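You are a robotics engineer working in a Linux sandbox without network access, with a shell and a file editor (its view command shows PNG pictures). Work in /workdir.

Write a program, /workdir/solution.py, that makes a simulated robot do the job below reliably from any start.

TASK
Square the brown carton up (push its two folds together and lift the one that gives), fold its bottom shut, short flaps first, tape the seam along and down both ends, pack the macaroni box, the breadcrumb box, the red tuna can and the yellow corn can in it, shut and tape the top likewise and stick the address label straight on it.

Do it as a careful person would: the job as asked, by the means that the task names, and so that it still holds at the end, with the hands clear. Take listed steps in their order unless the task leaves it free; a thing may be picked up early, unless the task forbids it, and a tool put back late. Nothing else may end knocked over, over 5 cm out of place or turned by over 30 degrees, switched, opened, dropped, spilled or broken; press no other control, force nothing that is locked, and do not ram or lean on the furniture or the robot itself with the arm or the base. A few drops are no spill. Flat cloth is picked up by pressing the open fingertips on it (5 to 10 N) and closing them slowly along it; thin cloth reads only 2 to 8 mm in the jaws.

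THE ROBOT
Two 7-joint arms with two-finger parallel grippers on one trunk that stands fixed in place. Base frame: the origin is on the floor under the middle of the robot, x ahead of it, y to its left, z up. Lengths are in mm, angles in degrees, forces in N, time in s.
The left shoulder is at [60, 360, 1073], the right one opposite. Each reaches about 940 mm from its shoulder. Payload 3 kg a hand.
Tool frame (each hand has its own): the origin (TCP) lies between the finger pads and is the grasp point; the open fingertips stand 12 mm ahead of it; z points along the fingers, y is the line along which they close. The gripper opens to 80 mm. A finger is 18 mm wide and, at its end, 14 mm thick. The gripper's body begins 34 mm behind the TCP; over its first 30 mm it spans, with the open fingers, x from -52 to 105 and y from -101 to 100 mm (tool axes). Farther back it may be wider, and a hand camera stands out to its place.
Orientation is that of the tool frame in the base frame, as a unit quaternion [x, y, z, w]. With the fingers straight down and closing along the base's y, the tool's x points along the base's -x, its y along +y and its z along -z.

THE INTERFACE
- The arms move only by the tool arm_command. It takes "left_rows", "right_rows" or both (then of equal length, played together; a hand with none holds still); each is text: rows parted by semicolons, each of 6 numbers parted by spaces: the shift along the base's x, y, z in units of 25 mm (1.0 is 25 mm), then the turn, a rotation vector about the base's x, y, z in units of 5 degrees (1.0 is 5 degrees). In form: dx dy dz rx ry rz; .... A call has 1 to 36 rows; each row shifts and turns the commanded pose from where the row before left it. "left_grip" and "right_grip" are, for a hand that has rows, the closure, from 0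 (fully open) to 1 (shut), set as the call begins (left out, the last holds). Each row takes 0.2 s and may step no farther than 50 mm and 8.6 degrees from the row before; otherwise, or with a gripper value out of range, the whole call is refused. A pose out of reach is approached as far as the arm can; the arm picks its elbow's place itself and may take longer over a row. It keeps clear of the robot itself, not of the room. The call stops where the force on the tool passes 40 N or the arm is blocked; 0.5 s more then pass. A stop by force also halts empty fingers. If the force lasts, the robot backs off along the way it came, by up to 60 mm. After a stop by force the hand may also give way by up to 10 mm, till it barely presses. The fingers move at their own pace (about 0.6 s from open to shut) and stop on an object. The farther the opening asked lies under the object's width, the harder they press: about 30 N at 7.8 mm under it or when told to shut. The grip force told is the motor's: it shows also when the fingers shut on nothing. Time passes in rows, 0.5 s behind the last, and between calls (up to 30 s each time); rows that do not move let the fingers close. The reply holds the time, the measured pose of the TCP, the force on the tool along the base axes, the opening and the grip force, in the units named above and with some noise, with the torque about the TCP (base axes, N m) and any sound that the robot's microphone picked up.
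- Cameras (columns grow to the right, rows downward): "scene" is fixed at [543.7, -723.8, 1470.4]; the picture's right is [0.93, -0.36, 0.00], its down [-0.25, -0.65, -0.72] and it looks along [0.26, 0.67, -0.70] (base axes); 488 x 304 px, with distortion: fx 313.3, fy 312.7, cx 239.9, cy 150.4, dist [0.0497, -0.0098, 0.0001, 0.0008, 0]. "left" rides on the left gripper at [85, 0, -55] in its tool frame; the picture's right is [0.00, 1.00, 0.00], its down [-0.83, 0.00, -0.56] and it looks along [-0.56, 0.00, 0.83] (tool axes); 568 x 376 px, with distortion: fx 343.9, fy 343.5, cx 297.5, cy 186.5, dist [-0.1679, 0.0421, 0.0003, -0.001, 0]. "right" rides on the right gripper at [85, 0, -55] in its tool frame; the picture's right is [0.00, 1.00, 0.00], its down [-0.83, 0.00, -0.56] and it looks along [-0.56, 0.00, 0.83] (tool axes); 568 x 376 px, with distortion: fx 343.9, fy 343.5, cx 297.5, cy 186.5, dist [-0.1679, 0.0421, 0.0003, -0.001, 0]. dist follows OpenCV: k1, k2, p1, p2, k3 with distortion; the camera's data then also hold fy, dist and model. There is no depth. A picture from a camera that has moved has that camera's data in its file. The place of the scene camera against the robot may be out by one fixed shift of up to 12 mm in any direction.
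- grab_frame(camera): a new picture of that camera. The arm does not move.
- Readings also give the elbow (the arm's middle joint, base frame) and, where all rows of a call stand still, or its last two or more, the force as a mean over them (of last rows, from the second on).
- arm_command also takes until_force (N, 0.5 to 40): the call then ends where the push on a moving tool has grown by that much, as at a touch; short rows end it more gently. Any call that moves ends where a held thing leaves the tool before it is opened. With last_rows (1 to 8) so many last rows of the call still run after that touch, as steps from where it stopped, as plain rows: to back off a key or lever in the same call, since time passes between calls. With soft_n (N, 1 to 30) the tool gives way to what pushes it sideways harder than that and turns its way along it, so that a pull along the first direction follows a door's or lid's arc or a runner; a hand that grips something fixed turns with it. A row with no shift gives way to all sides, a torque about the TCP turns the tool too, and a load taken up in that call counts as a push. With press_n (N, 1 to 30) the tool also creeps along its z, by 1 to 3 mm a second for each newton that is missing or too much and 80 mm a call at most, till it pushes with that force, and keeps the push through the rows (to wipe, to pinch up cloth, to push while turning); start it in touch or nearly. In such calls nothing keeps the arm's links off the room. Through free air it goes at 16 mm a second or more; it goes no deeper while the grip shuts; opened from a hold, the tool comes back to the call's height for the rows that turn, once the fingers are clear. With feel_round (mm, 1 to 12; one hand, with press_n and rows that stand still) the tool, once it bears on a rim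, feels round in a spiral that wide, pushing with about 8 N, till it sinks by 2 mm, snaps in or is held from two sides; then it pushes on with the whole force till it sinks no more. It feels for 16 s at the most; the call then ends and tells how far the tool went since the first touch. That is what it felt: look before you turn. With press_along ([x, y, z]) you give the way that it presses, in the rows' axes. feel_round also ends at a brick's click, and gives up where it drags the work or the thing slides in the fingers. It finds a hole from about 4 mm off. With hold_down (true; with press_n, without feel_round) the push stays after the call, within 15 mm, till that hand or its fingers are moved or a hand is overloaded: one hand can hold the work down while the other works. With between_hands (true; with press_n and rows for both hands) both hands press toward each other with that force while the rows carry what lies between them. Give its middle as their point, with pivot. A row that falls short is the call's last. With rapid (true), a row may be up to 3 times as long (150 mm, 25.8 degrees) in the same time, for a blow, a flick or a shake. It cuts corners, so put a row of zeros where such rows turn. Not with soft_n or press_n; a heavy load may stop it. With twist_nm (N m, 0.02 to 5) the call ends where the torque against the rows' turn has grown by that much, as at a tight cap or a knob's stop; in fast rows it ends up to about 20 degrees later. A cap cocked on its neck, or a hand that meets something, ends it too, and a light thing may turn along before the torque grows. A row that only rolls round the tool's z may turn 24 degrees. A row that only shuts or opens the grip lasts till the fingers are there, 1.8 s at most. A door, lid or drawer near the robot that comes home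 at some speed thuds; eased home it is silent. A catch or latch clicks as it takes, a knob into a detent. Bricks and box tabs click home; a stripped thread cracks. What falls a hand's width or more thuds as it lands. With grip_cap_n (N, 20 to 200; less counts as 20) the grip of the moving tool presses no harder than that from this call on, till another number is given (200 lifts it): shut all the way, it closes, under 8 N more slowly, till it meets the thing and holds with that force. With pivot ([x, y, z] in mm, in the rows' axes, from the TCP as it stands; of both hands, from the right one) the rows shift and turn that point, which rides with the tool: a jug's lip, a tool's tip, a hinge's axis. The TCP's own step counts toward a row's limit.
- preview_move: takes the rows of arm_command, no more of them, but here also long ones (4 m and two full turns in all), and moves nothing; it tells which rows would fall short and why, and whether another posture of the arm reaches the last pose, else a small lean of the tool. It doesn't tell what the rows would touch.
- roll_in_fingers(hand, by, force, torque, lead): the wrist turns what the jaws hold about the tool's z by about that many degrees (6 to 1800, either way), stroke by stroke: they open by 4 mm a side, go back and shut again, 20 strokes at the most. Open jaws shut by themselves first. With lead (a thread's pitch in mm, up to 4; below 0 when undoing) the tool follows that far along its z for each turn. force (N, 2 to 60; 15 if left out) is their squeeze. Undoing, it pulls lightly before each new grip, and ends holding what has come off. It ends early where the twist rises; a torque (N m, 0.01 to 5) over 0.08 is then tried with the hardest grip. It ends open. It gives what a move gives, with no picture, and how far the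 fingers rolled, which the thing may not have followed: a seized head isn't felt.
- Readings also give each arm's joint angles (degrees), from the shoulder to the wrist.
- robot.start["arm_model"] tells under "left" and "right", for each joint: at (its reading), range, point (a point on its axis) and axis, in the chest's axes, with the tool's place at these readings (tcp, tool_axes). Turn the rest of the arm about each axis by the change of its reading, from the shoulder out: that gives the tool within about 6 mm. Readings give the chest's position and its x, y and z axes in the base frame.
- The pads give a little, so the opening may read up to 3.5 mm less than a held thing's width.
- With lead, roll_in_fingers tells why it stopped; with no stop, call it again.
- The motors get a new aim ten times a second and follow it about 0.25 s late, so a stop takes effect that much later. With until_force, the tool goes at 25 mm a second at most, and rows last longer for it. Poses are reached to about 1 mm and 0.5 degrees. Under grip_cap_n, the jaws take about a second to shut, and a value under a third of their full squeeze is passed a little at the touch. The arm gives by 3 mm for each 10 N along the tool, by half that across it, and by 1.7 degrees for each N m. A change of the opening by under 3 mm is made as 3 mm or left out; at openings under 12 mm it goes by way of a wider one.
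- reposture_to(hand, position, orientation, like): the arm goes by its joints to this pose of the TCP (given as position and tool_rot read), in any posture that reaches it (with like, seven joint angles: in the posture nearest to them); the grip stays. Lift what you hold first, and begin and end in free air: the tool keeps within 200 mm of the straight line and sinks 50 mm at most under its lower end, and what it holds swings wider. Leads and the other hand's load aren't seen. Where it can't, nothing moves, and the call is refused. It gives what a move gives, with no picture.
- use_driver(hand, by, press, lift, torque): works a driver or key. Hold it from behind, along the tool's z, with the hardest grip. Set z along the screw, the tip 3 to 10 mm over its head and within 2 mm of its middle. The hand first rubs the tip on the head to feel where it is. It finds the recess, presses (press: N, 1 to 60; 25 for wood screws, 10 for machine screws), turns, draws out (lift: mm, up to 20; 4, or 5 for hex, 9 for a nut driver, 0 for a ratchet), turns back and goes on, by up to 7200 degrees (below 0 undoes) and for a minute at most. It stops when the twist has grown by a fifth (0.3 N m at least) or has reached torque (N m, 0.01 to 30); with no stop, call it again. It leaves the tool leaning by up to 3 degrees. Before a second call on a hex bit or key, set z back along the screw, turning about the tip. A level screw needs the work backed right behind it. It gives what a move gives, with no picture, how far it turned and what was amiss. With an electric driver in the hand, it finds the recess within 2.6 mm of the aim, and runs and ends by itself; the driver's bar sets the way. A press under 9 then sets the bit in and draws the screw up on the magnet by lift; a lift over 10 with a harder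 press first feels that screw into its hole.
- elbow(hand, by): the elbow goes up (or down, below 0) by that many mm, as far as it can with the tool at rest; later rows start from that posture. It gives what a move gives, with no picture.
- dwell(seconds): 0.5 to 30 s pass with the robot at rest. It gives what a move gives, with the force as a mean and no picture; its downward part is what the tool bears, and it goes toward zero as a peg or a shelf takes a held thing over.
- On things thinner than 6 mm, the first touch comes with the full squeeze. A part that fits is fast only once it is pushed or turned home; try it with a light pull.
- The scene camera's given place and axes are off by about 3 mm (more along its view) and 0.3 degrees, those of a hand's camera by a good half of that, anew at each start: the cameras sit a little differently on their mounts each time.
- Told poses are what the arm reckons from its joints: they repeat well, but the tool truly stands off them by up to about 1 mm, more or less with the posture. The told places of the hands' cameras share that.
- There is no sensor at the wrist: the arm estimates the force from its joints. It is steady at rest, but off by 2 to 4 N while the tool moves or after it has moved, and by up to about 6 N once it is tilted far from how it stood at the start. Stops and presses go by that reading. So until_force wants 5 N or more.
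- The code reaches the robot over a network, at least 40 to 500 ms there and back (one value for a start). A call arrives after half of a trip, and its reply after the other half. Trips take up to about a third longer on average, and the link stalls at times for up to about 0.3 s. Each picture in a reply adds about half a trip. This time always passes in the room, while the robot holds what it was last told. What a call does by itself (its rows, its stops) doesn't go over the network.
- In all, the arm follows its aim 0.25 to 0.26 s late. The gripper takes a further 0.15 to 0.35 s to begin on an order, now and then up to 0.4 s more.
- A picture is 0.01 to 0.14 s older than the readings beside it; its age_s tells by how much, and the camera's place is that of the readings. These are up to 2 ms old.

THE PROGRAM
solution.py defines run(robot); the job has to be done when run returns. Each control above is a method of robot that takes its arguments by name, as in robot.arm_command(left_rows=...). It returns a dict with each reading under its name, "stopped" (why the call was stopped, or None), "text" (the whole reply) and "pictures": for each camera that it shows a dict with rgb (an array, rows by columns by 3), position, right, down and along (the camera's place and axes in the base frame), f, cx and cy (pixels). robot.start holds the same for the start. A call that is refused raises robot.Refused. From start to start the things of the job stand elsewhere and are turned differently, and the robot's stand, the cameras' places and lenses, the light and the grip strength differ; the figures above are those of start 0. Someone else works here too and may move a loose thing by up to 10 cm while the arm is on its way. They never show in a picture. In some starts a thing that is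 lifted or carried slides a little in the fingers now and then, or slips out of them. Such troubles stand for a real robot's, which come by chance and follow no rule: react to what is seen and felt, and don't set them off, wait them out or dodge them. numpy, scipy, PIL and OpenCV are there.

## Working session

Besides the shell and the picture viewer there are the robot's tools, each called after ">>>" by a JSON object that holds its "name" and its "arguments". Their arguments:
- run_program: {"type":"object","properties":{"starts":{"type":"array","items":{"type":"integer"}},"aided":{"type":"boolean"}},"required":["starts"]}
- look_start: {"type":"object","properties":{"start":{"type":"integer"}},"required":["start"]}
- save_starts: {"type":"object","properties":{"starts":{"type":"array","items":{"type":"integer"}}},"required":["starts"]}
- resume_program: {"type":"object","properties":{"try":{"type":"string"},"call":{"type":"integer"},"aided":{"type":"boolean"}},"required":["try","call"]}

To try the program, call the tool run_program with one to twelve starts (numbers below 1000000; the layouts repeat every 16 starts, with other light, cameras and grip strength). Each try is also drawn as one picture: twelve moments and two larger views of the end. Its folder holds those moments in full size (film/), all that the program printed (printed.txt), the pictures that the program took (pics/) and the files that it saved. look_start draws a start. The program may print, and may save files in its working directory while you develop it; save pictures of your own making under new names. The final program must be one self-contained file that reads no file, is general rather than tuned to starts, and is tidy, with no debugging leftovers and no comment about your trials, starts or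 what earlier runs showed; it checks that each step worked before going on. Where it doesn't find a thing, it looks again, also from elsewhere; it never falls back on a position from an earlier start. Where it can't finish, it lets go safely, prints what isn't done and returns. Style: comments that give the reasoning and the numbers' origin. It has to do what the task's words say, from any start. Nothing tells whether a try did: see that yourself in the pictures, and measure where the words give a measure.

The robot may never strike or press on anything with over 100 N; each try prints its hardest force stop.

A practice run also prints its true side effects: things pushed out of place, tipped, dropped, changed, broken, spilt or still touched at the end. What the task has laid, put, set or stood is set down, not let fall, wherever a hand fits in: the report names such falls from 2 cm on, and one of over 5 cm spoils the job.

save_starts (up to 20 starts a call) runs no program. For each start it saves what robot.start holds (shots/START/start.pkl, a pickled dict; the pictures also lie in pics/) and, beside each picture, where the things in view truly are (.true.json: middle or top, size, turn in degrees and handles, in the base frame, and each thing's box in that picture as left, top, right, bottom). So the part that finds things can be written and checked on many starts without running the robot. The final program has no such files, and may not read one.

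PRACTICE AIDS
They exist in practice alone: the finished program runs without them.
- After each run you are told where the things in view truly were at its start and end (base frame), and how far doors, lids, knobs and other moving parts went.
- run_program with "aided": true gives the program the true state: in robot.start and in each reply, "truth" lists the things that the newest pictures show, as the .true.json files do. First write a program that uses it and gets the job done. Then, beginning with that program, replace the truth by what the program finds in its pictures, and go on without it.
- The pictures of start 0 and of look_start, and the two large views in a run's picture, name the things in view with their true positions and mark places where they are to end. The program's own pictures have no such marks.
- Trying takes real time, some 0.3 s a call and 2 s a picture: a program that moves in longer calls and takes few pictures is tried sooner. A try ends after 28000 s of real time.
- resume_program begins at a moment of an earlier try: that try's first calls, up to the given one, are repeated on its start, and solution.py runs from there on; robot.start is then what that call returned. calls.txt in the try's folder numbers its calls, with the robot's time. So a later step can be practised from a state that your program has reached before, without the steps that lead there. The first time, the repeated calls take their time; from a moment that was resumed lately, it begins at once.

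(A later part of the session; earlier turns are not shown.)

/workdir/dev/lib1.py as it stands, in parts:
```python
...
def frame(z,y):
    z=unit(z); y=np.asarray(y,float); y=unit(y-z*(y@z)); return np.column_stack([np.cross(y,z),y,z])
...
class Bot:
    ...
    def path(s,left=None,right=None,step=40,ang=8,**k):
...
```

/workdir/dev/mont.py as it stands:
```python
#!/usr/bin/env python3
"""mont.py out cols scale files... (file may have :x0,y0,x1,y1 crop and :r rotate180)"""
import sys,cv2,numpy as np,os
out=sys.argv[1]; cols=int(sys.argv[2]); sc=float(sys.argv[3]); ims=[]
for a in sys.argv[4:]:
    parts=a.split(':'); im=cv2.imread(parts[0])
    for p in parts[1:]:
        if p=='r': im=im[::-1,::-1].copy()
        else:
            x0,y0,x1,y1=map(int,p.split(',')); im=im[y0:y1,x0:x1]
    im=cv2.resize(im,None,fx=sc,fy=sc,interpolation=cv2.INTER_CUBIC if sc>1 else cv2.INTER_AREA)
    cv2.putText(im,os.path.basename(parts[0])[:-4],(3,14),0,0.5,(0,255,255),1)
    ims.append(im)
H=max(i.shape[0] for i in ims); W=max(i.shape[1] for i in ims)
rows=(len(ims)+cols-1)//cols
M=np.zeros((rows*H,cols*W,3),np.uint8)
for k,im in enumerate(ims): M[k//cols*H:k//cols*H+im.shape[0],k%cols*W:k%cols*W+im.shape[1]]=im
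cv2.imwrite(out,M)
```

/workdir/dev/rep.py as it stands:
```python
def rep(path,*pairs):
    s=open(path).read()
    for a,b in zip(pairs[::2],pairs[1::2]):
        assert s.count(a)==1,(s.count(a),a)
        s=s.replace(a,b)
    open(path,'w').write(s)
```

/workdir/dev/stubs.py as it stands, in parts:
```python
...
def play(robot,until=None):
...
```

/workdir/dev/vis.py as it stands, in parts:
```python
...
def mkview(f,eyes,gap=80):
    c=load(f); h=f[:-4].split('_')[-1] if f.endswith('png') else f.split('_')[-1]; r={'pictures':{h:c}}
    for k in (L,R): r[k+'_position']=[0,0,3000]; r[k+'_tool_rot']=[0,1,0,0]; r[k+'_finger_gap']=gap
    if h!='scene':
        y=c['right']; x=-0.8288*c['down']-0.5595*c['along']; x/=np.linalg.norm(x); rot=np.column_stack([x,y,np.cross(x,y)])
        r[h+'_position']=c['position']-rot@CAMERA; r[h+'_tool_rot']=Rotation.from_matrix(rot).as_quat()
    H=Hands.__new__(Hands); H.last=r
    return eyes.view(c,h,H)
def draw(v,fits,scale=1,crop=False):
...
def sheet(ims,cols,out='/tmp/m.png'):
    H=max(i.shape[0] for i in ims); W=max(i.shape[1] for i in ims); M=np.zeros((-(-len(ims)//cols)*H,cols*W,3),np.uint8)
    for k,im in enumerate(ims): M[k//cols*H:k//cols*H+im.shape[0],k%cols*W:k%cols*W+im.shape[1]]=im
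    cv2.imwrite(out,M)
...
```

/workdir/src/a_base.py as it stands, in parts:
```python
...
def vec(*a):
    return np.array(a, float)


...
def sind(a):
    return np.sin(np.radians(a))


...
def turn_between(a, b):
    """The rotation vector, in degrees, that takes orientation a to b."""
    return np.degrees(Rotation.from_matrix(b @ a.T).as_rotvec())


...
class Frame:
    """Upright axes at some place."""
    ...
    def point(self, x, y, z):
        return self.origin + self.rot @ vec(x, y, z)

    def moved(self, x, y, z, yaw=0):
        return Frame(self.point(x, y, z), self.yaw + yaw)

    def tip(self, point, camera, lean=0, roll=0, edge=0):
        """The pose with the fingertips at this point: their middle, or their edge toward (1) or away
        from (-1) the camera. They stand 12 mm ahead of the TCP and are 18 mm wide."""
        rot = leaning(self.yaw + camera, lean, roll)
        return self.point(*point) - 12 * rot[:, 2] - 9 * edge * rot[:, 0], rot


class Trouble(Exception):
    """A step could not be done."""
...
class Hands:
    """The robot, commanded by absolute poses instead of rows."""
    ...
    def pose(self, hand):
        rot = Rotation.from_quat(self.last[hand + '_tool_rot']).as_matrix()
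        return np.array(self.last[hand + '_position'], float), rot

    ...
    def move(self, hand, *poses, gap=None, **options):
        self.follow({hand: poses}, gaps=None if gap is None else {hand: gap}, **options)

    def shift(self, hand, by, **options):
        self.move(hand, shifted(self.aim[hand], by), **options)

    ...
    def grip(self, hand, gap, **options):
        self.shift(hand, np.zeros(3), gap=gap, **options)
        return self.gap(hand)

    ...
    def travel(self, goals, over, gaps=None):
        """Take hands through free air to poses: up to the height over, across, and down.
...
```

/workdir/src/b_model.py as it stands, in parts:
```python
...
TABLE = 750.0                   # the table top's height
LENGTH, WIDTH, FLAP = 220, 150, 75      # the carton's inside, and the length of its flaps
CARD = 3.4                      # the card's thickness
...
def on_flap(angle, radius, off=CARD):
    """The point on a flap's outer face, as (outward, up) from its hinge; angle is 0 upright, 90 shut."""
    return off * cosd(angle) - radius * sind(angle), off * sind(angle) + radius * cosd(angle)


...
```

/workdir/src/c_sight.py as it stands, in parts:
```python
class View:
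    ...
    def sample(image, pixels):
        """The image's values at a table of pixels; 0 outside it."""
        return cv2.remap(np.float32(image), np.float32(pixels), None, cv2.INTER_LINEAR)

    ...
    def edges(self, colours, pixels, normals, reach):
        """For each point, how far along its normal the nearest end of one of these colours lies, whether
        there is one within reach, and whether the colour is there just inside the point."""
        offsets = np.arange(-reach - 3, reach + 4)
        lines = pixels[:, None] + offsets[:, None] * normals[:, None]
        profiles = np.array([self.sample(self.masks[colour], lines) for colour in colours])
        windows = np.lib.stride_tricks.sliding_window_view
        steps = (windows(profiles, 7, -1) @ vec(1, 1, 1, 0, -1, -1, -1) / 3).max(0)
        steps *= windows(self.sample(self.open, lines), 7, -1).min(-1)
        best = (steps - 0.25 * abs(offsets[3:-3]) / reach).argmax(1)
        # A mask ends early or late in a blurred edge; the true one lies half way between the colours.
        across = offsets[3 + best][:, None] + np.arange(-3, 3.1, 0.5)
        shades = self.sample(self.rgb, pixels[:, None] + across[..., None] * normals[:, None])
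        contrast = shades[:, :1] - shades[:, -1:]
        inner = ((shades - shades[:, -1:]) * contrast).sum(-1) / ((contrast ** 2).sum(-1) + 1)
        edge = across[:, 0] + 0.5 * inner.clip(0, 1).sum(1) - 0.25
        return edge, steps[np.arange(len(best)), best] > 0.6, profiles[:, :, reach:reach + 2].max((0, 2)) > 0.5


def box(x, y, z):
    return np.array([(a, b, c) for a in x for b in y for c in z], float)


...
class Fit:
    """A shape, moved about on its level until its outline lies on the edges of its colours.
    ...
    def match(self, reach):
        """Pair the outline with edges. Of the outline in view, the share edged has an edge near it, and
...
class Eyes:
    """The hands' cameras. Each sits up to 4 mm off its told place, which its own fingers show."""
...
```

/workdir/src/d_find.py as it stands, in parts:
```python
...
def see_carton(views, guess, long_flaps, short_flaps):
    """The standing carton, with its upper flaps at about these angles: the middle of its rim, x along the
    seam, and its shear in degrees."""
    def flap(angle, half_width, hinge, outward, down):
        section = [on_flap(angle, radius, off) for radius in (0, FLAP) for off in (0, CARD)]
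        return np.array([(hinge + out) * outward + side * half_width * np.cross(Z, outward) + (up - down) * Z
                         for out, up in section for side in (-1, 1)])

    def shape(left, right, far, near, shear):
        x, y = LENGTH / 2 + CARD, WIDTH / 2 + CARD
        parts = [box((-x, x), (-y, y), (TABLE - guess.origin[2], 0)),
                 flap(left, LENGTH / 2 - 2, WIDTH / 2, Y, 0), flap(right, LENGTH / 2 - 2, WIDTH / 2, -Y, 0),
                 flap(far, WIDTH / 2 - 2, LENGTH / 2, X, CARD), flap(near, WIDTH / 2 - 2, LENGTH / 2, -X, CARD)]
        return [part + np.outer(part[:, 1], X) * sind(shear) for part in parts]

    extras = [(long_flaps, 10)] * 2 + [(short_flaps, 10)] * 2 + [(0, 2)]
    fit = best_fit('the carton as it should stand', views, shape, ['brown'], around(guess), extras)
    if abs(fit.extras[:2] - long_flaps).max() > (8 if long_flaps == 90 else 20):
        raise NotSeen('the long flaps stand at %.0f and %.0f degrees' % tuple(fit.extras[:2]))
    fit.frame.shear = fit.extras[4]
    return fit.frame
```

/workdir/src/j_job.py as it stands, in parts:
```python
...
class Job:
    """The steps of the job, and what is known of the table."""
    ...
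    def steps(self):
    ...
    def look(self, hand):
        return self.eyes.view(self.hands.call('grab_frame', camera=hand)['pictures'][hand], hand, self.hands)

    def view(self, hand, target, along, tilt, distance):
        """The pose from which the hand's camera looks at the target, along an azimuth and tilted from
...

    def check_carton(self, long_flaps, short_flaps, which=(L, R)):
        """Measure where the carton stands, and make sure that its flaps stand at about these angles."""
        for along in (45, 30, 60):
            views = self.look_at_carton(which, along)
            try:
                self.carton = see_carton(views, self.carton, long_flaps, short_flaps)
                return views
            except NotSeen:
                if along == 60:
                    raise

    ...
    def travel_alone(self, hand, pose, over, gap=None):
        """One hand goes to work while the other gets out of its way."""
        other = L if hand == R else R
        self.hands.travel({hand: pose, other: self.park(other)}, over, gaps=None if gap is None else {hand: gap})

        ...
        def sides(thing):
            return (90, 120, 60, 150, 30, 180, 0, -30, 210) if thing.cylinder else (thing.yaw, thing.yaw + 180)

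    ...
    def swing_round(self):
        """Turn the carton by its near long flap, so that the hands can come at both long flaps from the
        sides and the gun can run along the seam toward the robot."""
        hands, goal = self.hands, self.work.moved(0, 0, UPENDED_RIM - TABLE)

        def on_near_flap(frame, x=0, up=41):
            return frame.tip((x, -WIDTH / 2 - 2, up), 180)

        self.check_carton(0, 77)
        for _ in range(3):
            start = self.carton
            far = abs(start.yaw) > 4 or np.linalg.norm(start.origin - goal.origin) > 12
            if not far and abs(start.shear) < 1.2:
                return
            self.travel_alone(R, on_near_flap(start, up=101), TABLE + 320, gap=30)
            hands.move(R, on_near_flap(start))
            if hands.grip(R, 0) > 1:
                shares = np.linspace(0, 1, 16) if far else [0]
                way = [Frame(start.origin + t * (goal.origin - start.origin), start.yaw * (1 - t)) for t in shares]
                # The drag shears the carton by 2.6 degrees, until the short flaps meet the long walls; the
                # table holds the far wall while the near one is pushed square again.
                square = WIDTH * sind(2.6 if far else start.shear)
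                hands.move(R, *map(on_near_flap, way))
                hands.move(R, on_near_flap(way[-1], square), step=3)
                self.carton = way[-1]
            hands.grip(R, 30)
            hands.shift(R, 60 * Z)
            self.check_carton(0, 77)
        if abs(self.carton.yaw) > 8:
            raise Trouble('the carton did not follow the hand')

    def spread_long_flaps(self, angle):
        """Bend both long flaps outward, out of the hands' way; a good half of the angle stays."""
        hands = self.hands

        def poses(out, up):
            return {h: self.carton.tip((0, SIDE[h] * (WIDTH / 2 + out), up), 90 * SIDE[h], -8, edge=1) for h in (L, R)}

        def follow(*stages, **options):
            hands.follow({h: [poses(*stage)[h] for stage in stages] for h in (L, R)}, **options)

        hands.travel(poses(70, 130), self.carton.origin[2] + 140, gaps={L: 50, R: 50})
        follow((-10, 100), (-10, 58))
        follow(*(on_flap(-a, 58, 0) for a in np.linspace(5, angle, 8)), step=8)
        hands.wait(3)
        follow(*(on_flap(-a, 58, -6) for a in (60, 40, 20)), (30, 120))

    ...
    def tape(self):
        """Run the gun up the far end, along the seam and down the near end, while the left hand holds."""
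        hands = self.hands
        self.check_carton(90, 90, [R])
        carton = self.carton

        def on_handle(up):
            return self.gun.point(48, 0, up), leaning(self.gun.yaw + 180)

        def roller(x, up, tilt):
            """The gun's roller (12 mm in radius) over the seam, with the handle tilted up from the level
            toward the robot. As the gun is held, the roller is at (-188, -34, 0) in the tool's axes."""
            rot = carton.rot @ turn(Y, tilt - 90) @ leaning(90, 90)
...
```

View /tmp/m.png

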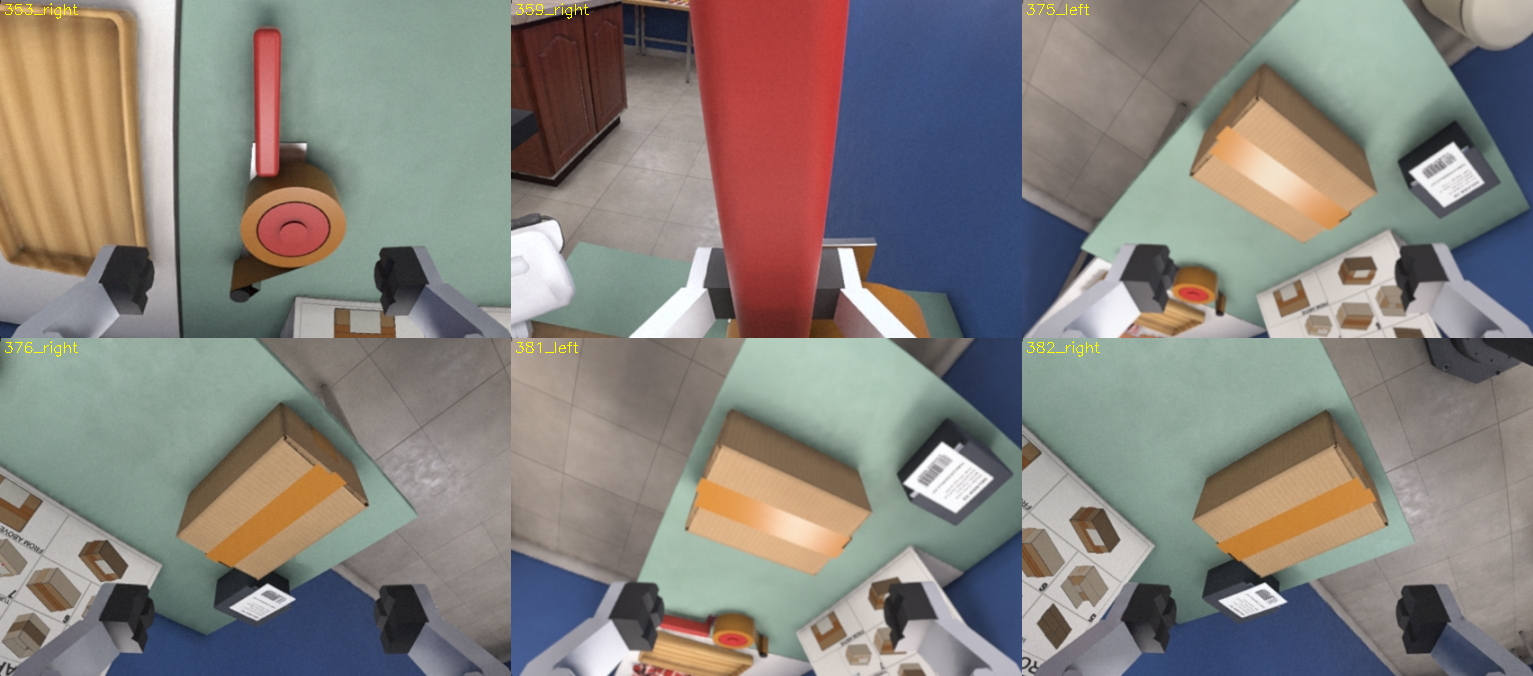

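```bash
cd /workdir && cat > dev/h1.py <<'EOF'
def run(robot):
    job=play(robot); h=job.hands; c=job.carton
    job.travel_alone(R,c.tip((LENGTH/2+55,0,45),0,20),1000,gap=80); job.look(R)
    h.move(R,c.tip((LENGTH/2+55,0,25),0,10)); job.look(R)
    h.travel({R:job.view(R,c.point(-113,0,-40),0,65,250)},1000); job.look(R)
EOF
dev/b h1.py 36 s16; tail -3 runs/036_start12/calls.txt | cut -c1-100
```

```text
036_start12 MARK s16 call 365 real 823
363 853.2 s arm_command
364 853.3 s grab_frame
365 853.6 s grab_frame
```

>>> {"name": "resume_program", "arguments": {"try": "036_start12", "call": 365}}

```text
start 12: the program ran to its end; ended at 867 s after 6 calls; force stops 0; side effects: none; picture: runs/037_start12/film.png
truly, at the start (base frame, mm): brown carton middle [709.0, -301.0, 752.0], turned -71.0 degrees; macaroni box middle [929.0, -192.0, 770.0], turned -105.0 degrees; brown carton inside top [667.0, -316.0, 828.0], turned -71.0 degrees; breadcrumb box middle [927.0, -381.0, 767.0], turned -129.0 degrees; red tuna can middle [639.0, -111.0, 769.0], turned 110.0 degrees; yellow corn can middle [671.0, 27.0, 771.0], turned -119.0 degrees; address label middle [875.0, -5.0, 825.0], turned -88.0 degrees; brown carton left bottom flap middle [618.0, -296.0, 758.0], turned to 0.0 degrees (shut 90.0, open 0.0); brown carton front bottom flap middle [626.0, -330.0, 752.0], turned to 0.0 degrees (shut 90.0, open 0.0); brown carton back bottom flap middle [675.0, -472.0, 761.0], turned to 0.0 degrees (shut 90.0, open 0.0); brown carton right bottom flap middle [690.0, -504.0, 754.0], turned to -0.0 degrees (shut 90.0, open 0.0); brown carton left wall middle [698.0, -268.0, 758.0], turned to 2.0 degrees (shut 90.0, open 0.0); label feeder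 middle [901.0, -4.0, 787.0], turned -88.0 degrees; brown carton back wall middle [759.0, -443.0, 761.0], turned to 178.0 degrees (shut 90.0, open 0.0)
truly, at the end (base frame, mm): brown carton middle [693.0, -250.0, 802.0], turned -179.0 degrees; macaroni box middle [768.0, -159.0, 777.0], turned -88.0 degrees; brown carton inside top [691.0, -173.0, 758.0], turned -179.0 degrees; breadcrumb box middle [683.0, -168.0, 770.0], turned -89.0 degrees; red tuna can middle [684.0, -198.0, 806.0], turned 112.0 degrees; yellow corn can middle [683.0, -134.0, 808.0], turned -74.0 degrees; address label middle [683.0, -139.0, 855.0], turned -88.0 degrees; brown carton right wall middle [576.0, -176.0, 802.0], turned to 87.4 degrees (shut 90.0, open 0.0); brown carton right top flap middle [614.0, -173.0, 849.0], turned to 89.9 degrees (shut 90.0, open 0.0); brown carton right bottom flap middle [614.0, -173.0, 755.0], turned to 89.7 degrees (shut 90.0, open 0.0); brown carton back top flap middle [683.0, -134.0, 853.0], turned to 90.2 degrees (shut 90.0, open 0.0); brown carton front top flap middle [692.0, -211.0, 853.0], turned to 90.2 degrees (shut 90.0, open 0.0); brown carton back wall middle [682.0, -96.0, 802.0], turned to 92.6 degrees (shut 90.0, open 0.0); brown carton back bottom flap middle [683.0, -134.0, 752.0], turned to 90.0 degrees (shut 90.0, open 0.0); brown carton front bottom flap middle [692.0, -211.0, 752.0], turned to 90.0 degrees (shut 90.0, open 0.0); brown carton left top flap middle [761.0, -173.0, 849.0], turned to 89.9 degrees (shut 90.0, open 0.0)
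truly, parts that move: brown carton left bottom flap turns from 90 (shut) to 0 (open) degrees: 0 at the start, 0 to 128.2 on the way, 89.7 at the end; brown carton front bottom flap turns from 90 (shut) to 0 (open) degrees: 0 at the start, -63.8 to 90.3 on the way, 90 at the end; brown carton back bottom flap turns from 90 (shut) to 0 (open) degrees: 0 at the start, -62.8 to 90.3 on the way, 90 at the end; brown carton right bottom flap turns from 90 (shut) to 0 (open) degrees: -0 at the start, -0 to 89.7 on the way, 89.7 at the end; brown carton left wall turns from 90 (shut) to 0 (open) degrees: 2 at the start, 2 to 135 on the way, 87.4 at the end; brown carton back wall turns from 90 (shut) to 0 (open) degrees: 178 at the start, 45 to 178 on the way, 92.6 at the end; brown carton back top flap turns from 90 (shut) to 0 (open) degrees: 0 at the start, -82.9 to 90.3 on the way, 90.2 at the end; brown carton front top flap turns from 90 (shut) to 0 (open) degrees: 0 at the start, -82.2 to 90.3 on the way, 90.2 at the end
```

```bash
cd /workdir && dev/mont.py /tmp/m.png 3 0.95 $(ls runs/037_start12/pics/*right.png | tail -3); W=130 dev/s 037 | tail -7
```

```text
#366 t859 r travel_al:833 e1.4/0 844 -168 910 F -1 0 -0 g80 
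#366 t859 l travel_al:833 e0.5/0 519 165 1099 F 0 1 0 g80 
#367 pic right
#368 t860 r e0.7/0 848 -167 891 F -1 1 0 g80 
#369 pic right
#370 t867 r e2.6/0 449 -175 916 F 0 0 -2 g80 
#371 pic right
```

View /tmp/m.png

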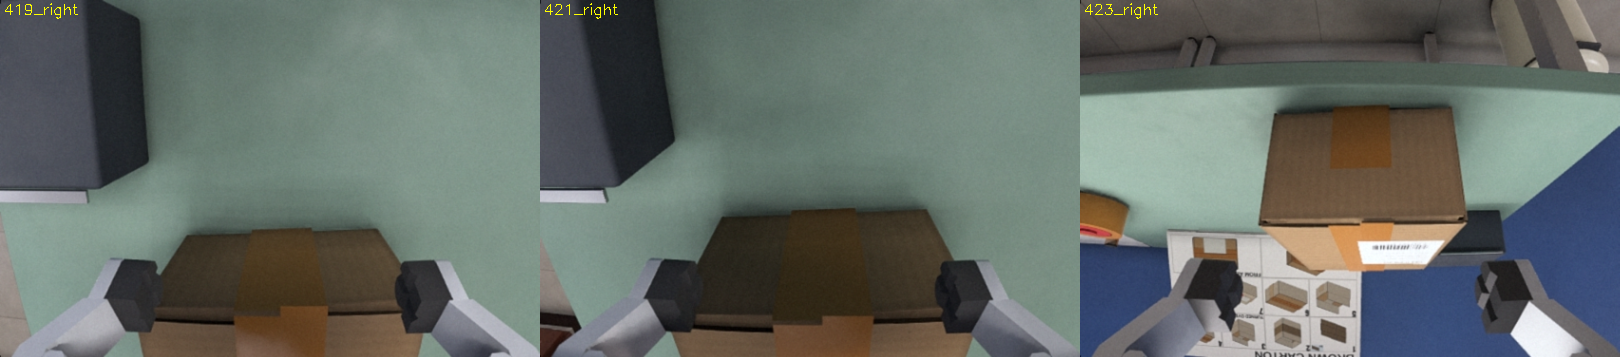

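```bash
cd /workdir && ls runs/03[3-5]*/pics/*right.png | head -40 | tr '\n' ' '; dev/mont.py /tmp/m.png 2 2.6 shots/15/pics/000_scene.png:230,0,410,160 runs/037_start12/pics/423_right.png:80,200,330,376:r
```

```text
runs/033_start12/pics/000_right.png runs/033_start12/pics/003_right.png runs/033_start12/pics/021_right.png runs/033_start12/pics/023_right.png runs/033_start12/pics/032_right.png runs/033_start12/pics/035_right.png runs/033_start12/pics/043_right.png runs/033_start12/pics/046_right.png runs/033_start12/pics/052_right.png runs/033_start12/pics/061_right.png runs/033_start12/pics/064_right.png runs/033_start12/pics/070_right.png runs/033_start12/pics/074_right.png runs/033_start12/pics/080_right.png runs/033_start12/pics/088_right.png runs/033_start12/pics/092_right.png runs/033_start12/pics/095_right.png runs/033_start12/pics/097_right.png runs/034_start12/pics/000_right.png runs/034_start12/pics/003_right.png runs/034_start12/pics/021_right.png runs/034_start12/pics/023_right.png runs/034_start12/pics/032_right.png runs/034_start12/pics/035_right.png runs/034_start12/pics/043_right.png runs/034_start12/pics/046_right.png runs/034_start12/pics/052_right.png runs/034_start12/pics/061_right.png runs/035_start12/pics/000_right.png runs/035_start12/pics/003_right.png runs/035_start12/pics/021_right.png runs/035_start12/pics/023_right.png runs/035_start12/pics/032_right.png runs/035_start12/pics/035_right.png runs/035_start12/pics/041_right.png runs/035_start12/pics/045_right.png runs/035_start12/pics/051_right.png runs/035_start12/pics/060_right.png runs/035_start12/pics/063_right.png runs/035_start12/pics/069_right.png 
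```

View /tmp/m.png

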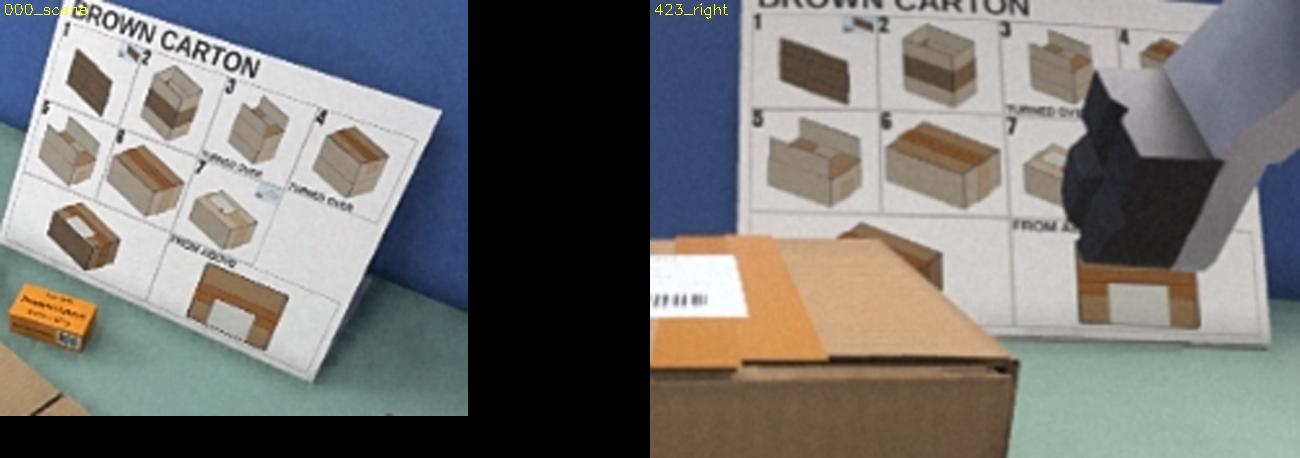

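```bash
cd /workdir && cat > /tmp/e.py <<'EOF'
import sys; sys.path.insert(0,'dev')
from rep import rep
rep('src/d_find.py',"""        section = [on_flap(angle, radius, off) for radius in (0, FLAP) for off in (0, CARD)]
        return np.array([(hinge + out) * outward + side * half_width * np.cross(Z, outward) + (up - down) * Z
                         for out, up in section for side in (-1, 1)])
""","""        section = [on_flap(angle, radius, off) for radius in (0, FLAP + CARD / 2) for off in (-CARD / 2, CARD / 2)]
        return np.array([(hinge + CARD / 2 + out) * outward + side * half_width * np.cross(Z, outward) +
                         (up - CARD / 2 - down) * Z for out, up in section for side in (-1, 1)])
""","parts = [box((-x, x), (-y, y), (TABLE - guess.origin[2], 0)),","parts = [box((-x, x), (-y, y), (TABLE - guess.origin[2], -CARD)),",
"""    if abs(fit.extras[:2] - long_flaps).max() > (8 if long_flaps == 90 else 20):
""","""    # The outline doesn't show how far a flap is pushed in, only how far it stands out.
    if abs(np.minimum(fit.extras[:2], 90) - long_flaps).max() > (8 if long_flaps == 90 else 20):
""")
EOF
python3 /tmp/e.py; cat > /tmp/t.py <<'EOF'
exec(open('dev/vis.py').read())
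import re
R_='runs/036_start12/'
fs=sorted(f for f in glob.glob(R_+'pics/*.png') if 'scene' not in f)
log=open(R_+'log.txt').read().split('\n')
pics=[l for l in log if re.match(r'#\d+ pic',l)]
fs=fs[-len(pics):]
e=Eyes(); i=0; vs=[]; T=None
bf=best_fit
def best_fit(*a,**k):
    global last
    last=bf(*a,**k); return last
for l in log:
    if re.match(r'#\d+ pic',l):
        n=int(l.split()[0][1:])
        if vs and n!=pn+1: vs=[]
        pn=n; vs.append(fs[i]); i+=1
    m=re.match(r'SEE carton +\[([^\]]*)\] y(\S+) \[([^\]]*)\].*ERR \[([^\]]*)\] (\S+)',l)
    if m:
        o=vec(*map(float,m[1].split())); ex=vec(*map(float,m[3].split())); err=vec(*map(float,m[4].split())); yaw=float(m[2])-float(m[5])
        lf=min((0,-33,-45,90),key=lambda a:abs(a-ex[0])); sf=90 if lf==90 else 0 if ex[3]<30 else 77
        V=[mkview(f,e,80) for f in vs]
        if len(V)==2: 
            pass
        try: f=see_carton(V,Frame(o,float(m[2])),lf,sf); print(len(V),lf,sf,'old',err[:2],m[5],'new',(f.origin-o+err)[:2],'%.1f'%(f.yaw-yaw),last.extras,'%.2f %.2f'%(last.edged,last.filled))
        except NotSeen as x: print(x)
EOF
python3 /tmp/t.py
```

```text
2 0 0 old [-1.2  0.7] 0.6 new [-1.6  1.3] 0.6 [ 0.6  0.9  0.4  1.5 -0.2] 0.90 0.88
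2 0 77 old [-0.2  0.3] 0.2 new [-0.1  0.4] 0.5 [ 1.8 -1.3 80.4 81.6 -0.2] 0.92 0.87
2 0 77 old [-1.4  0.8] -0.1 new [-1.4  1.1] 0.0 [ 0.6 -0.2 85.4 77.   1.7] 0.92 0.89
2 0 77 old [-1.3  0.7] -0.5 new [-1.3  1. ] -0.3 [ 0.9 -0.1 83.1 77.   1.4] 0.92 0.87
2 0 77 old [-1.5  0.8] -0.4 new [-1.5  1. ] -0.2 [ 0.6 -0.2 83.7 77.   1.8] 0.92 0.88
2 -33 77 old [-1.3  0.8] -0.5 new [-1.3  0.7] -0.5 [-30.8 -31.7  85.   77.    1.6] 0.86 0.82
1 90 90 old [-3.3  1.7] -0.6 new [-2.5  2.1] -0.2 [88.6 90.  90.1 90.   3.3] 0.80 0.79
2 90 90 old [-1.7  1. ] -0.4 new [-1.4  1. ] -0.4 [84.5 88.4 81.9 90.   2.3] 0.94 0.90
2 0 0 old [-0.7  0.4] 0.3 new [-1.   0.9] 0.4 [ 3.1  2.7  3.   0.2 -2.9] 0.95 0.91
2 -45 0 old [-0.5  0.8] 0.0 new [-0.8  1. ] 0.1 [-43.4 -43.8   2.6  -1.2  -2.6] 0.86 0.77
2 -45 0 old [-1.1  0.8] 0.2 new [-1.3  0.9] 0.2 [-43.4 -43.5   2.9  -1.5  -2.7] 0.88 0.75
2 -45 0 old [-1.1  1. ] 0.1 new [-1.4  1.3] 0.2 [-43.3 -43.8   2.8  -2.1  -2.9] 0.89 0.79
2 -45 0 old [-1.1  0.7] 0.1 new [-1.4  1. ] 0.2 [-43.2 -43.6   2.8  -1.8  -2.9] 0.87 0.78
2 -45 0 old [-0.9  0.8] 0.1 new [-1.2  1. ] 0.2 [-43.3 -43.6   2.9  -2.3  -2.7] 0.88 0.77
did not see the carton as it should stand
1 90 90 old [-5.5  1.1] -0.6 new [-3.9  1.6] -0.3 [92.2 89.  84.5 90.  -1.6] 0.77 0.75
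2 90 90 old [-2.2  0.5] -0.4 new [-2.1  0.6] -0.3 [88.3 87.6 84.8 96.6 -2.5] 0.96 0.94
2 90 90 old [-2.4  1. ] 0.4 new [-2.3  1. ] 0.4 [87.5 84.9 84.2 99.7 -2.4] 0.88 0.88
```

```bash
cd /workdir && cat > /tmp/t2.py <<'EOF'
src=open('/tmp/t.py').read()
exec(src[:src.index('for l in log:')])
def cal(views,guess,lf,sf):
    def shape(left,right,far,near,shear,fl,dz,dx,dy,hw,sl):
        def flap(angle, half_width, hinge, outward, down, ln):
            section = [on_flap(angle, radius, off) for radius in (0, ln) for off in (-CARD / 2, CARD / 2)]
            return np.array([(hinge + CARD / 2 + out) * outward + side * half_width * np.cross(Z, outward) + (up - CARD / 2 - down+dz) * Z for out, up in section for side in (-1, 1)])
        x, y = LENGTH / 2 + CARD+dx, WIDTH / 2 + CARD+dy
        parts = [box((-x, x), (-y, y), (TABLE - guess.origin[2], -CARD+dz)),
                 flap(left, 108+hw, 75+dy, Y, 0,75+fl), flap(right, 108+hw, 75+dy, -Y, 0,75+fl),
                 flap(far, 73+hw, 110+dx, X, CARD,75+sl), flap(near, 73+hw, 110+dx, -X, CARD,75+sl)]
        return [part + np.outer(part[:, 1], X) * sind(shear) for part in parts]
    return Fit(views,shape,['brown'],guess,[(lf,10)]*2+[(sf,10)]*2+[(0,2)]+[(0,3)]*6)
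ims=[]
for l in log:
    if re.match(r'#\d+ pic',l):
        n=int(l.split()[0][1:])
        if vs and n!=pn+1: vs=[]
        pn=n; vs.append(fs[i]); i+=1
    m=re.match(r'SEE carton +\[([^\]]*)\] y(\S+) \[([^\]]*)\].*ERR \[([^\]]*)\] (\S+)',l)
    if m:
        o=vec(*map(float,m[1].split())); ex=vec(*map(float,m[3].split())); err=vec(*map(float,m[4].split())); yaw=float(m[2])-float(m[5])
        lf=min((0,-33,-45,90),key=lambda a:abs(a-ex[0])); sf=90 if lf==90 else 0 if ex[3]<30 else 77
        V=[mkview(f,e,80) for f in vs]
        f=cal(V,Frame(o,float(m[2])),lf,sf); print(len(V),int(o[2]),lf,sf,(f.frame.origin-o+err)[:2],'%.1f'%(f.frame.yaw-yaw),f.extras[5:],'%.2f %.2f'%(f.edged,f.filled))
        if len(V)==1 or (lf,sf)==(-45,77): ims+=[draw(v,[f],1.2) for v in V]
sheet(ims,2)
EOF
python3 /tmp/t2.py
```

```text
2 927 0 0 [-3.   0.8] 1.0 [-0.3 -2.4 -1.5 -2.   1.6  3.2] 0.92 0.95
2 927 0 77 [-1.4  0.4] 0.5 [-0.5  0.2 -1.5 -0.9 -1.2  0. ] 0.96 0.98
2 927 0 77 [-2.5  1. ] 0.0 [-0.7  1.4 -2.  -0.8 -1.8  0. ] 0.94 0.98
2 927 0 77 [-2.3  1. ] -0.3 [-0.7  1.4 -1.9 -0.8 -1.7  0. ] 0.94 0.97
2 927 0 77 [-2.5  1.1] -0.2 [-0.8  1.4 -1.9 -0.8 -1.8  0. ] 0.95 0.97
2 927 -33 77 [-2.8  0.8] -0.4 [ 0.8  1.5 -1.9 -1.  -2.4  0. ] 0.90 0.91
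1 927 90 90 [-2.9  1.6] -0.3 [ 1.5  0.5 -1.2 -0.8 -0.1 -2.1] 0.82 0.81
2 927 90 90 [-2.9  0.7] -0.3 [ 4.1  2.9 -2.1 -1.9 -2.5 -3.3] 0.97 0.98
2 854 0 0 [-3.2  0.9] 0.6 [ 2.5 -2.3 -2.1 -0.9  2.   0.3] 0.95 0.95
2 854 -45 0 [-1.5  1.2] 0.1 [ 1.9 -3.2 -0.8  0.3 -1.6  1. ] 0.96 0.95
2 854 -45 0 [-2.   1.2] 0.2 [ 2.  -3.4 -0.9  0.1 -1.3  0.7] 0.97 0.95
2 854 -45 0 [-2.   1.5] 0.1 [ 1.6 -3.  -0.8  0.4 -1.3  0.7] 0.97 0.95
2 854 -45 0 [-2.   1.2] 0.1 [ 1.6 -3.  -0.7  0.4 -1.4  0.6] 0.97 0.96
2 854 -45 0 [-2.   1.2] 0.1 [ 2.  -3.3 -0.9  0.3 -1.4  1. ] 0.96 0.96
2 854 -45 77 [-2.2  0.9] -0.0 [ 0.3 -1.4 -1.7  0.4 -2.6 -0. ] 0.97 0.95
1 854 90 90 [-3.3  1.3] -0.3 [ 0.   0.2 -2.  -0.6 -1.  -2.1] 0.80 0.79
2 854 90 90 [-2.6  0.8] -0.3 [ 3.7 -0.3 -1.2 -0.4  0.2 -5. ] 0.98 0.98
2 854 90 90 [-2.7  1. ] 0.5 [ 2.6 -0.1 -1.  -0.4 -0.1 -2.2] 0.87 0.90
```

View /tmp/m.png

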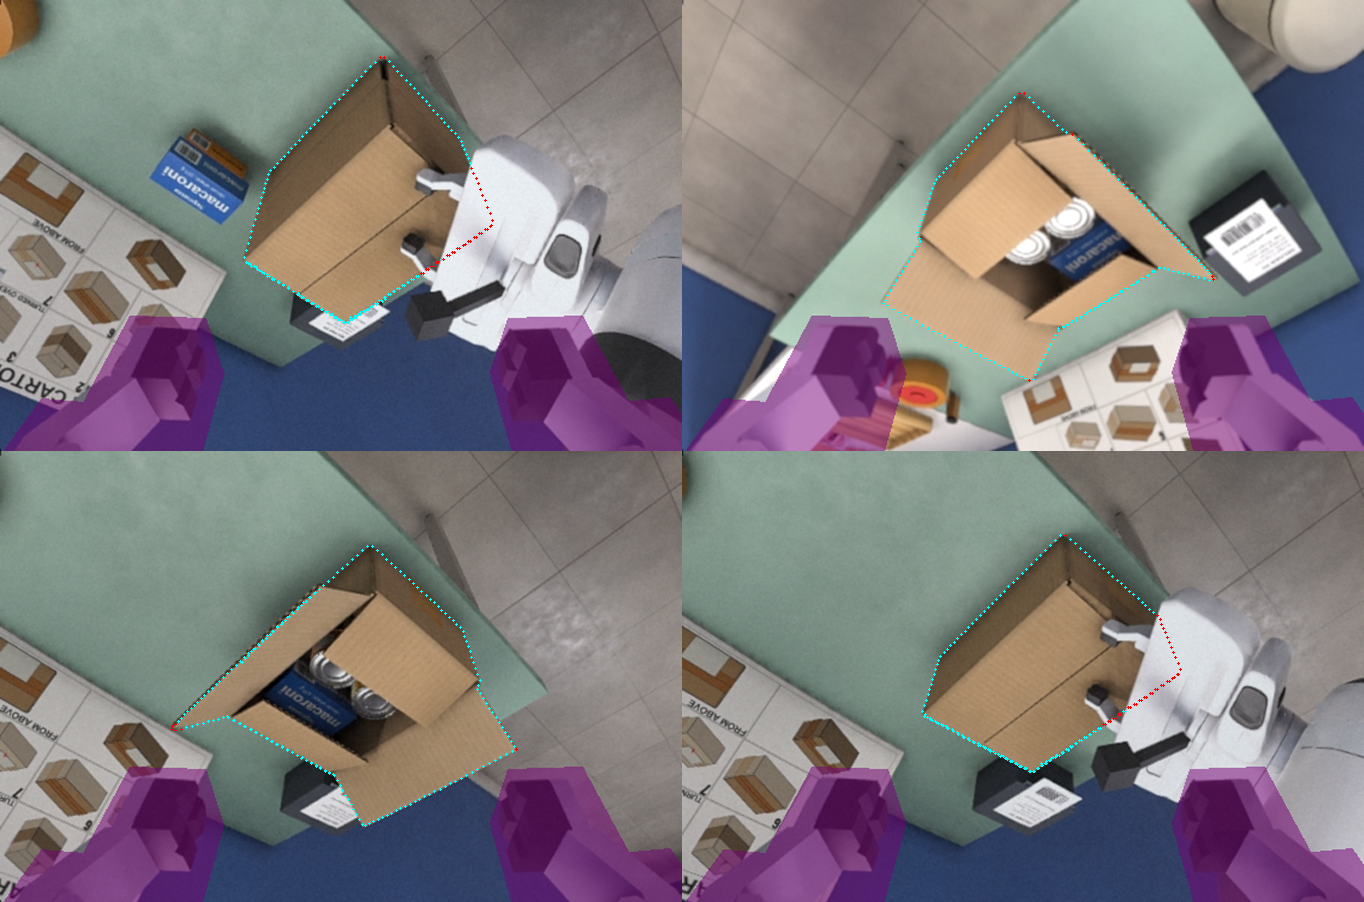

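```bash
cd /workdir && cat > /tmp/e.py <<'EOF'
import sys; sys.path.insert(0,'dev')
from rep import rep
rep('src/d_find.py',"for radius in (0, FLAP + CARD / 2)","for radius in (0, FLAP)",
"flap(left, LENGTH / 2 - 2, WIDTH / 2, Y, 0), flap(right, LENGTH / 2 - 2, WIDTH / 2, -Y, 0)","flap(left, LENGTH / 2 - 3, WIDTH / 2, Y, 0), flap(right, LENGTH / 2 - 3, WIDTH / 2, -Y, 0)",
"flap(far, WIDTH / 2 - 2, LENGTH / 2, X, CARD), flap(near, WIDTH / 2 - 2, LENGTH / 2, -X, CARD)","flap(far, WIDTH / 2 - 3, LENGTH / 2, X, CARD), flap(near, WIDTH / 2 - 3, LENGTH / 2, -X, CARD)",
"x, y = LENGTH / 2 + CARD, WIDTH / 2 + CARD\n","x, y = LENGTH / 2 + CARD - 1, WIDTH / 2 + CARD - 1      # the creases take the corners off\n")
rep('src/c_sight.py',"""        return edge, steps[np.arange(len(best)), best] > 0.6, profiles[:, :, reach:reach + 2].max((0, 2)) > 0.5
""","""        within = pixels[:, None] - np.arange(2, 6)[:, None] * normals[:, None]
        filled = np.max([self.sample(self.masks[colour], within) for colour in colours], (0, 2)) > 0.5
        return edge, steps[np.arange(len(best)), best] > 0.6, filled
""")
rep('src/j_job.py',"""    def check_carton(self, long_flaps, short_flaps, which=(L, R)):
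        \"\"\"Measure where the carton stands, and make sure that its flaps stand at about these angles.\"\"\"
        for along in (45, 30, 60):
""","""    def check_carton(self, long_flaps, short_flaps, which=(L, R), sides=(45, 30, 60)):
        \"\"\"Measure where the carton stands, and make sure that its flaps stand at about these angles.\"\"\"
        for along in sides:
""","if along == 60:","if along == sides[-1]:",
"""        self.check_carton(90, 90, [R])
""","""        # Seen square-on, the two ends show best where they are.
        self.check_carton(90, 90, [R], sides=(90, 75, 45))
""")
s=open('src/j_job.py').read()
a=s.index("        self.check_carton(0, 77)\n        for _ in range(3):"); b=s.index("    def spread_long_flaps")
s=s[:a]+'''        self.check_carton(0, 77)
        for _ in range(4):
            start = self.carton
            if abs(start.yaw) > 4 or np.linalg.norm(start.origin - goal.origin) > 15:
                # In the turn, the short walls lag by 2.6 degrees, until their flaps meet the long walls.
                # Turning too far and back again takes that out.
                yaws = np.linspace(start.yaw, -3.5 * np.sign(start.yaw), 16)
                way = [*map(Frame, np.linspace(start.origin, goal.origin, 16), yaws), goal]
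            elif abs(start.shear) > 1.5 and abs(start.yaw - start.shear) < 4:
                way = [start.moved(0, 0, 0, -start.shear)]
            else:
                return
            self.travel_alone(R, on_near_flap(start, 101), TABLE + 320, gap=30)
            hands.move(R, on_near_flap(start))
            if hands.grip(R, 0) > 1:
                hands.move(R, *map(on_near_flap, way[:-1] or [start]))
                hands.move(R, on_near_flap(way[-1]), swing=1)
                self.carton = way[-1]
            hands.grip(R, 30)
            hands.shift(R, 60 * Z)
            self.check_carton(0, 77)
        if abs(self.carton.yaw) > 8:
            raise Trouble('the carton did not follow the hand')

'''+s[b:]
s=s.replace("""        def on_near_flap(frame, x=0, up=41):
            return frame.tip((x, -WIDTH / 2 - 2, up), 180)""","""        def on_near_flap(frame, up=41):
            return frame.tip((0, -WIDTH / 2 - 2, up), 180)""")
open('src/j_job.py','w').write(s)
EOF
python3 /tmp/e.py; python3 /tmp/t.py | cut -c1-130
cat > dev/h2.py <<'EOF'
_mv=Hands.move
def mv(s,hand,*poses,**k):
    import sys
    if sys._getframe(1).f_code.co_name=='roll' and k.get('step') in (5,6):
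        for p,rot in poses:
            p0,r0=s.aim[hand]; r=turn_between(r0,rot)
            n=1+int(np.linalg.norm(p+rot@vec(-188,-34,0)-p0-r0@vec(-188,-34,0))/8)
            for t in np.linspace(0,1,n+1)[1:]:
                _mv(s,hand,(p0+t*(p-p0),Rotation.from_rotvec(np.radians(r*t)).as_matrix()@r0),**k)
                q,rq=s.pose(hand); log('      roller',(q+rq@vec(-188,-34,0)-JOB[0].carton.origin)@JOB[0].carton.rot)
    else: _mv(s,hand,*poses,**k)
Hands.move=mv
JOB=[]
_i=Job.__init__
def ini(s,r): _i(s,r); JOB.append(s)
Job.__init__=ini
def run(robot):
    job=play(robot,14); h=job.hands; c=job.carton
    job.travel_alone(R,c.tip((LENGTH/2+55,0,45),0,20),1000,gap=80); job.look(R)
    h.travel({R:job.view(R,c.point(-113,0,-40),0,65,250)},1000); job.look(R)
EOF
dev/b h2.py 36 s14
```

```text
2 0 0 old [-1.2  0.7] 0.6 new [-2.5  0.8] 0.8 [-1.7  1.4 -0.4 -0.4 -0.1] 0.94 0.98
2 0 77 old [-0.2  0.3] 0.2 new [-1.4  0.4] 0.5 [-0.7  0.2 80.  81.4 -0.3] 0.96 0.98
2 0 77 old [-1.4  0.8] -0.1 new [-2.  1.] 0.1 [ 0.1 -0.6 79.7 77.   1.9] 0.95 0.98
2 0 77 old [-1.3  0.7] -0.5 new [-1.8  0.9] -0.2 [ 0.2 -0.6 78.8 78.1  1.6] 0.94 0.98
2 0 77 old [-1.5  0.8] -0.4 new [-2.   1.1] -0.1 [ 0.1 -1.  78.3 77.   2. ] 0.94 0.98
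2 -33 77 old [-1.3  0.8] -0.5 new [-1.9  0.8] -0.4 [-31.2 -32.2  80.6  77.    1.8] 0.90 0.94
1 90 90 old [-3.3  1.7] -0.6 new [-2.8  1.5] -0.3 [87.  88.7 89.7 90.   2.9] 0.81 0.81
2 90 90 old [-1.7  1. ] -0.4 new [-1.8  0.8] -0.3 [82.7 86.9 81.  91.   2.2] 0.97 0.99
2 0 0 old [-0.7  0.4] 0.3 new [-2.   0.8] 0.5 [ 1.5  1.5  0.8  1.1 -2.8] 0.98 0.99
2 -45 0 old [-0.5  0.8] 0.0 new [-1.9  0.9] 0.1 [-44.1 -44.3   0.2   0.3  -2.7] 0.93 0.97
2 -45 0 old [-1.1  0.8] 0.2 new [-2.3  0.8] 0.2 [-44.2 -44.    0.5  -1.1  -2.7] 0.95 0.97
2 -45 0 old [-1.1  1. ] 0.1 new [-2.4  1.1] 0.2 [-44.1 -44.3   0.4  -0.9  -2.8] 0.94 0.98
2 -45 0 old [-1.1  0.7] 0.1 new [-2.4  0.8] 0.2 [-44.1 -44.1   0.3  -0.9  -2.8] 0.94 0.97
2 -45 0 old [-0.9  0.8] 0.1 new [-2.3  0.9] 0.2 [-44.1 -44.2   0.5  -1.1  -2.8] 0.95 0.97
2 -45 77 old [-0.8  0.6] -0.2 new [-2.7  0.6] -0.0 [-44.1 -43.5  93.5  77.   -2.8] 0.92 0.97
1 90 90 old [-5.5  1.1] -0.6 new [-3.9  0.9] -0.3 [89.8 88.1 92.4 90.  -2.2] 0.78 0.81
2 90 90 old [-2.2  0.5] -0.4 new [-2.6  0.8] -0.2 [ 86.   84.9  84.  100.4  -2.4] 0.97 0.99
2 90 90 old [-2.4  1. ] 0.4 new [-2.5  1.1] 0.5 [85.  83.6 83.6 94.9 -2.3] 0.88 0.91
036_start12 MARK s14 call 301 real 658
```

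```bash
cd /workdir && sed -i 's/> (8 if long_flaps == 90 else 20)/> (14 if long_flaps == 90 else 20)/' src/d_find.py && dev/b h2.py 36 s14
```

```text
036_start12 MARK s14 call 301 real 658
```

>>> {"name": "resume_program", "arguments": {"try": "036_start12", "call": 301, "aided": true}}

```text
start 12: the program ran to its end; ended at 819 s after 60 calls; force stops 0; side effects: none; picture: runs/038_start12/film.png
truly, at the start (base frame, mm): brown carton middle [709.0, -301.0, 752.0], turned -71.0 degrees; macaroni box middle [929.0, -192.0, 770.0], turned -105.0 degrees; brown carton inside top [667.0, -316.0, 828.0], turned -71.0 degrees; breadcrumb box middle [927.0, -381.0, 767.0], turned -129.0 degrees; red tuna can middle [639.0, -111.0, 769.0], turned 110.0 degrees; yellow corn can middle [671.0, 27.0, 771.0], turned -119.0 degrees; address label middle [875.0, -5.0, 825.0], turned -88.0 degrees; brown carton left bottom flap middle [618.0, -296.0, 758.0], turned to 0.0 degrees (shut 90.0, open 0.0); brown carton front bottom flap middle [626.0, -330.0, 752.0], turned to 0.0 degrees (shut 90.0, open 0.0); brown carton back bottom flap middle [675.0, -472.0, 761.0], turned to 0.0 degrees (shut 90.0, open 0.0); brown carton right bottom flap middle [690.0, -504.0, 754.0], turned to -0.0 degrees (shut 90.0, open 0.0); brown carton left wall middle [698.0, -268.0, 758.0], turned to 2.0 degrees (shut 90.0, open 0.0); label feeder middle [901.0, -4.0, 787.0], turned -88.0 degrees; brown carton back wall middle [759.0, -443.0, 761.0], turned to 178.0 degrees (shut 90.0, open 0.0)
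truly, at the end (base frame, mm): brown carton middle [695.0, -251.0, 802.0], turned -178.0 degrees; macaroni box middle [770.0, -160.0, 777.0], turned -88.0 degrees; brown carton inside top [693.0, -174.0, 758.0], turned -178.0 degrees; breadcrumb box middle [685.0, -169.0, 770.0], turned -88.0 degrees; red tuna can middle [686.0, -199.0, 806.0], turned 112.0 degrees; yellow corn can middle [685.0, -135.0, 808.0], turned -74.0 degrees; address label middle [875.0, -5.0, 825.0], turned -88.0 degrees; brown carton right wall middle [578.0, -177.0, 802.0], turned to 87.5 degrees (shut 90.0, open 0.0); brown carton right top flap middle [616.0, -175.0, 849.0], turned to 90.0 degrees (shut 90.0, open 0.0); brown carton right bottom flap middle [616.0, -175.0, 755.0], turned to 89.7 degrees (shut 90.0, open 0.0); brown carton back top flap middle [685.0, -135.0, 853.0], turned to 90.3 degrees (shut 90.0, open 0.0); brown carton front top flap middle [694.0, -212.0, 853.0], turned to 90.2 degrees (shut 90.0, open 0.0); brown carton back wall middle [684.0, -97.0, 802.0], turned to 92.5 degrees (shut 90.0, open 0.0); brown carton back bottom flap middle [685.0, -135.0, 752.0], turned to 90.0 degrees (shut 90.0, open 0.0); brown carton front bottom flap middle [694.0, -212.0, 752.0], turned to 90.0 degrees (shut 90.0, open 0.0); brown carton left top flap middle [763.0, -173.0, 849.0], turned to 90.0 degrees (shut 90.0, open 0.0)
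truly, parts that move: brown carton left bottom flap turns from 90 (shut) to 0 (open) degrees: 0 at the start, 0 to 128.2 on the way, 89.7 at the end; brown carton front bottom flap turns from 90 (shut) to 0 (open) degrees: 0 at the start, -63.8 to 90.3 on the way, 90 at the end; brown carton back bottom flap turns from 90 (shut) to 0 (open) degrees: 0 at the start, -62.8 to 90.3 on the way, 90 at the end; brown carton right bottom flap turns from 90 (shut) to 0 (open) degrees: -0 at the start, -0 to 89.7 on the way, 89.7 at the end; brown carton left wall turns from 90 (shut) to 0 (open) degrees: 2 at the start, 2 to 135 on the way, 87.5 at the end; brown carton back wall turns from 90 (shut) to 0 (open) degrees: 178 at the start, 45 to 178 on the way, 92.5 at the end; brown carton back top flap turns from 90 (shut) to 0 (open) degrees: 0 at the start, -82.9 to 90.3 on the way, 90.3 at the end; brown carton front top flap turns from 90 (shut) to 0 (open) degrees: 0 at the start, -82.2 to 90.3 on the way, 90.2 at the end
```

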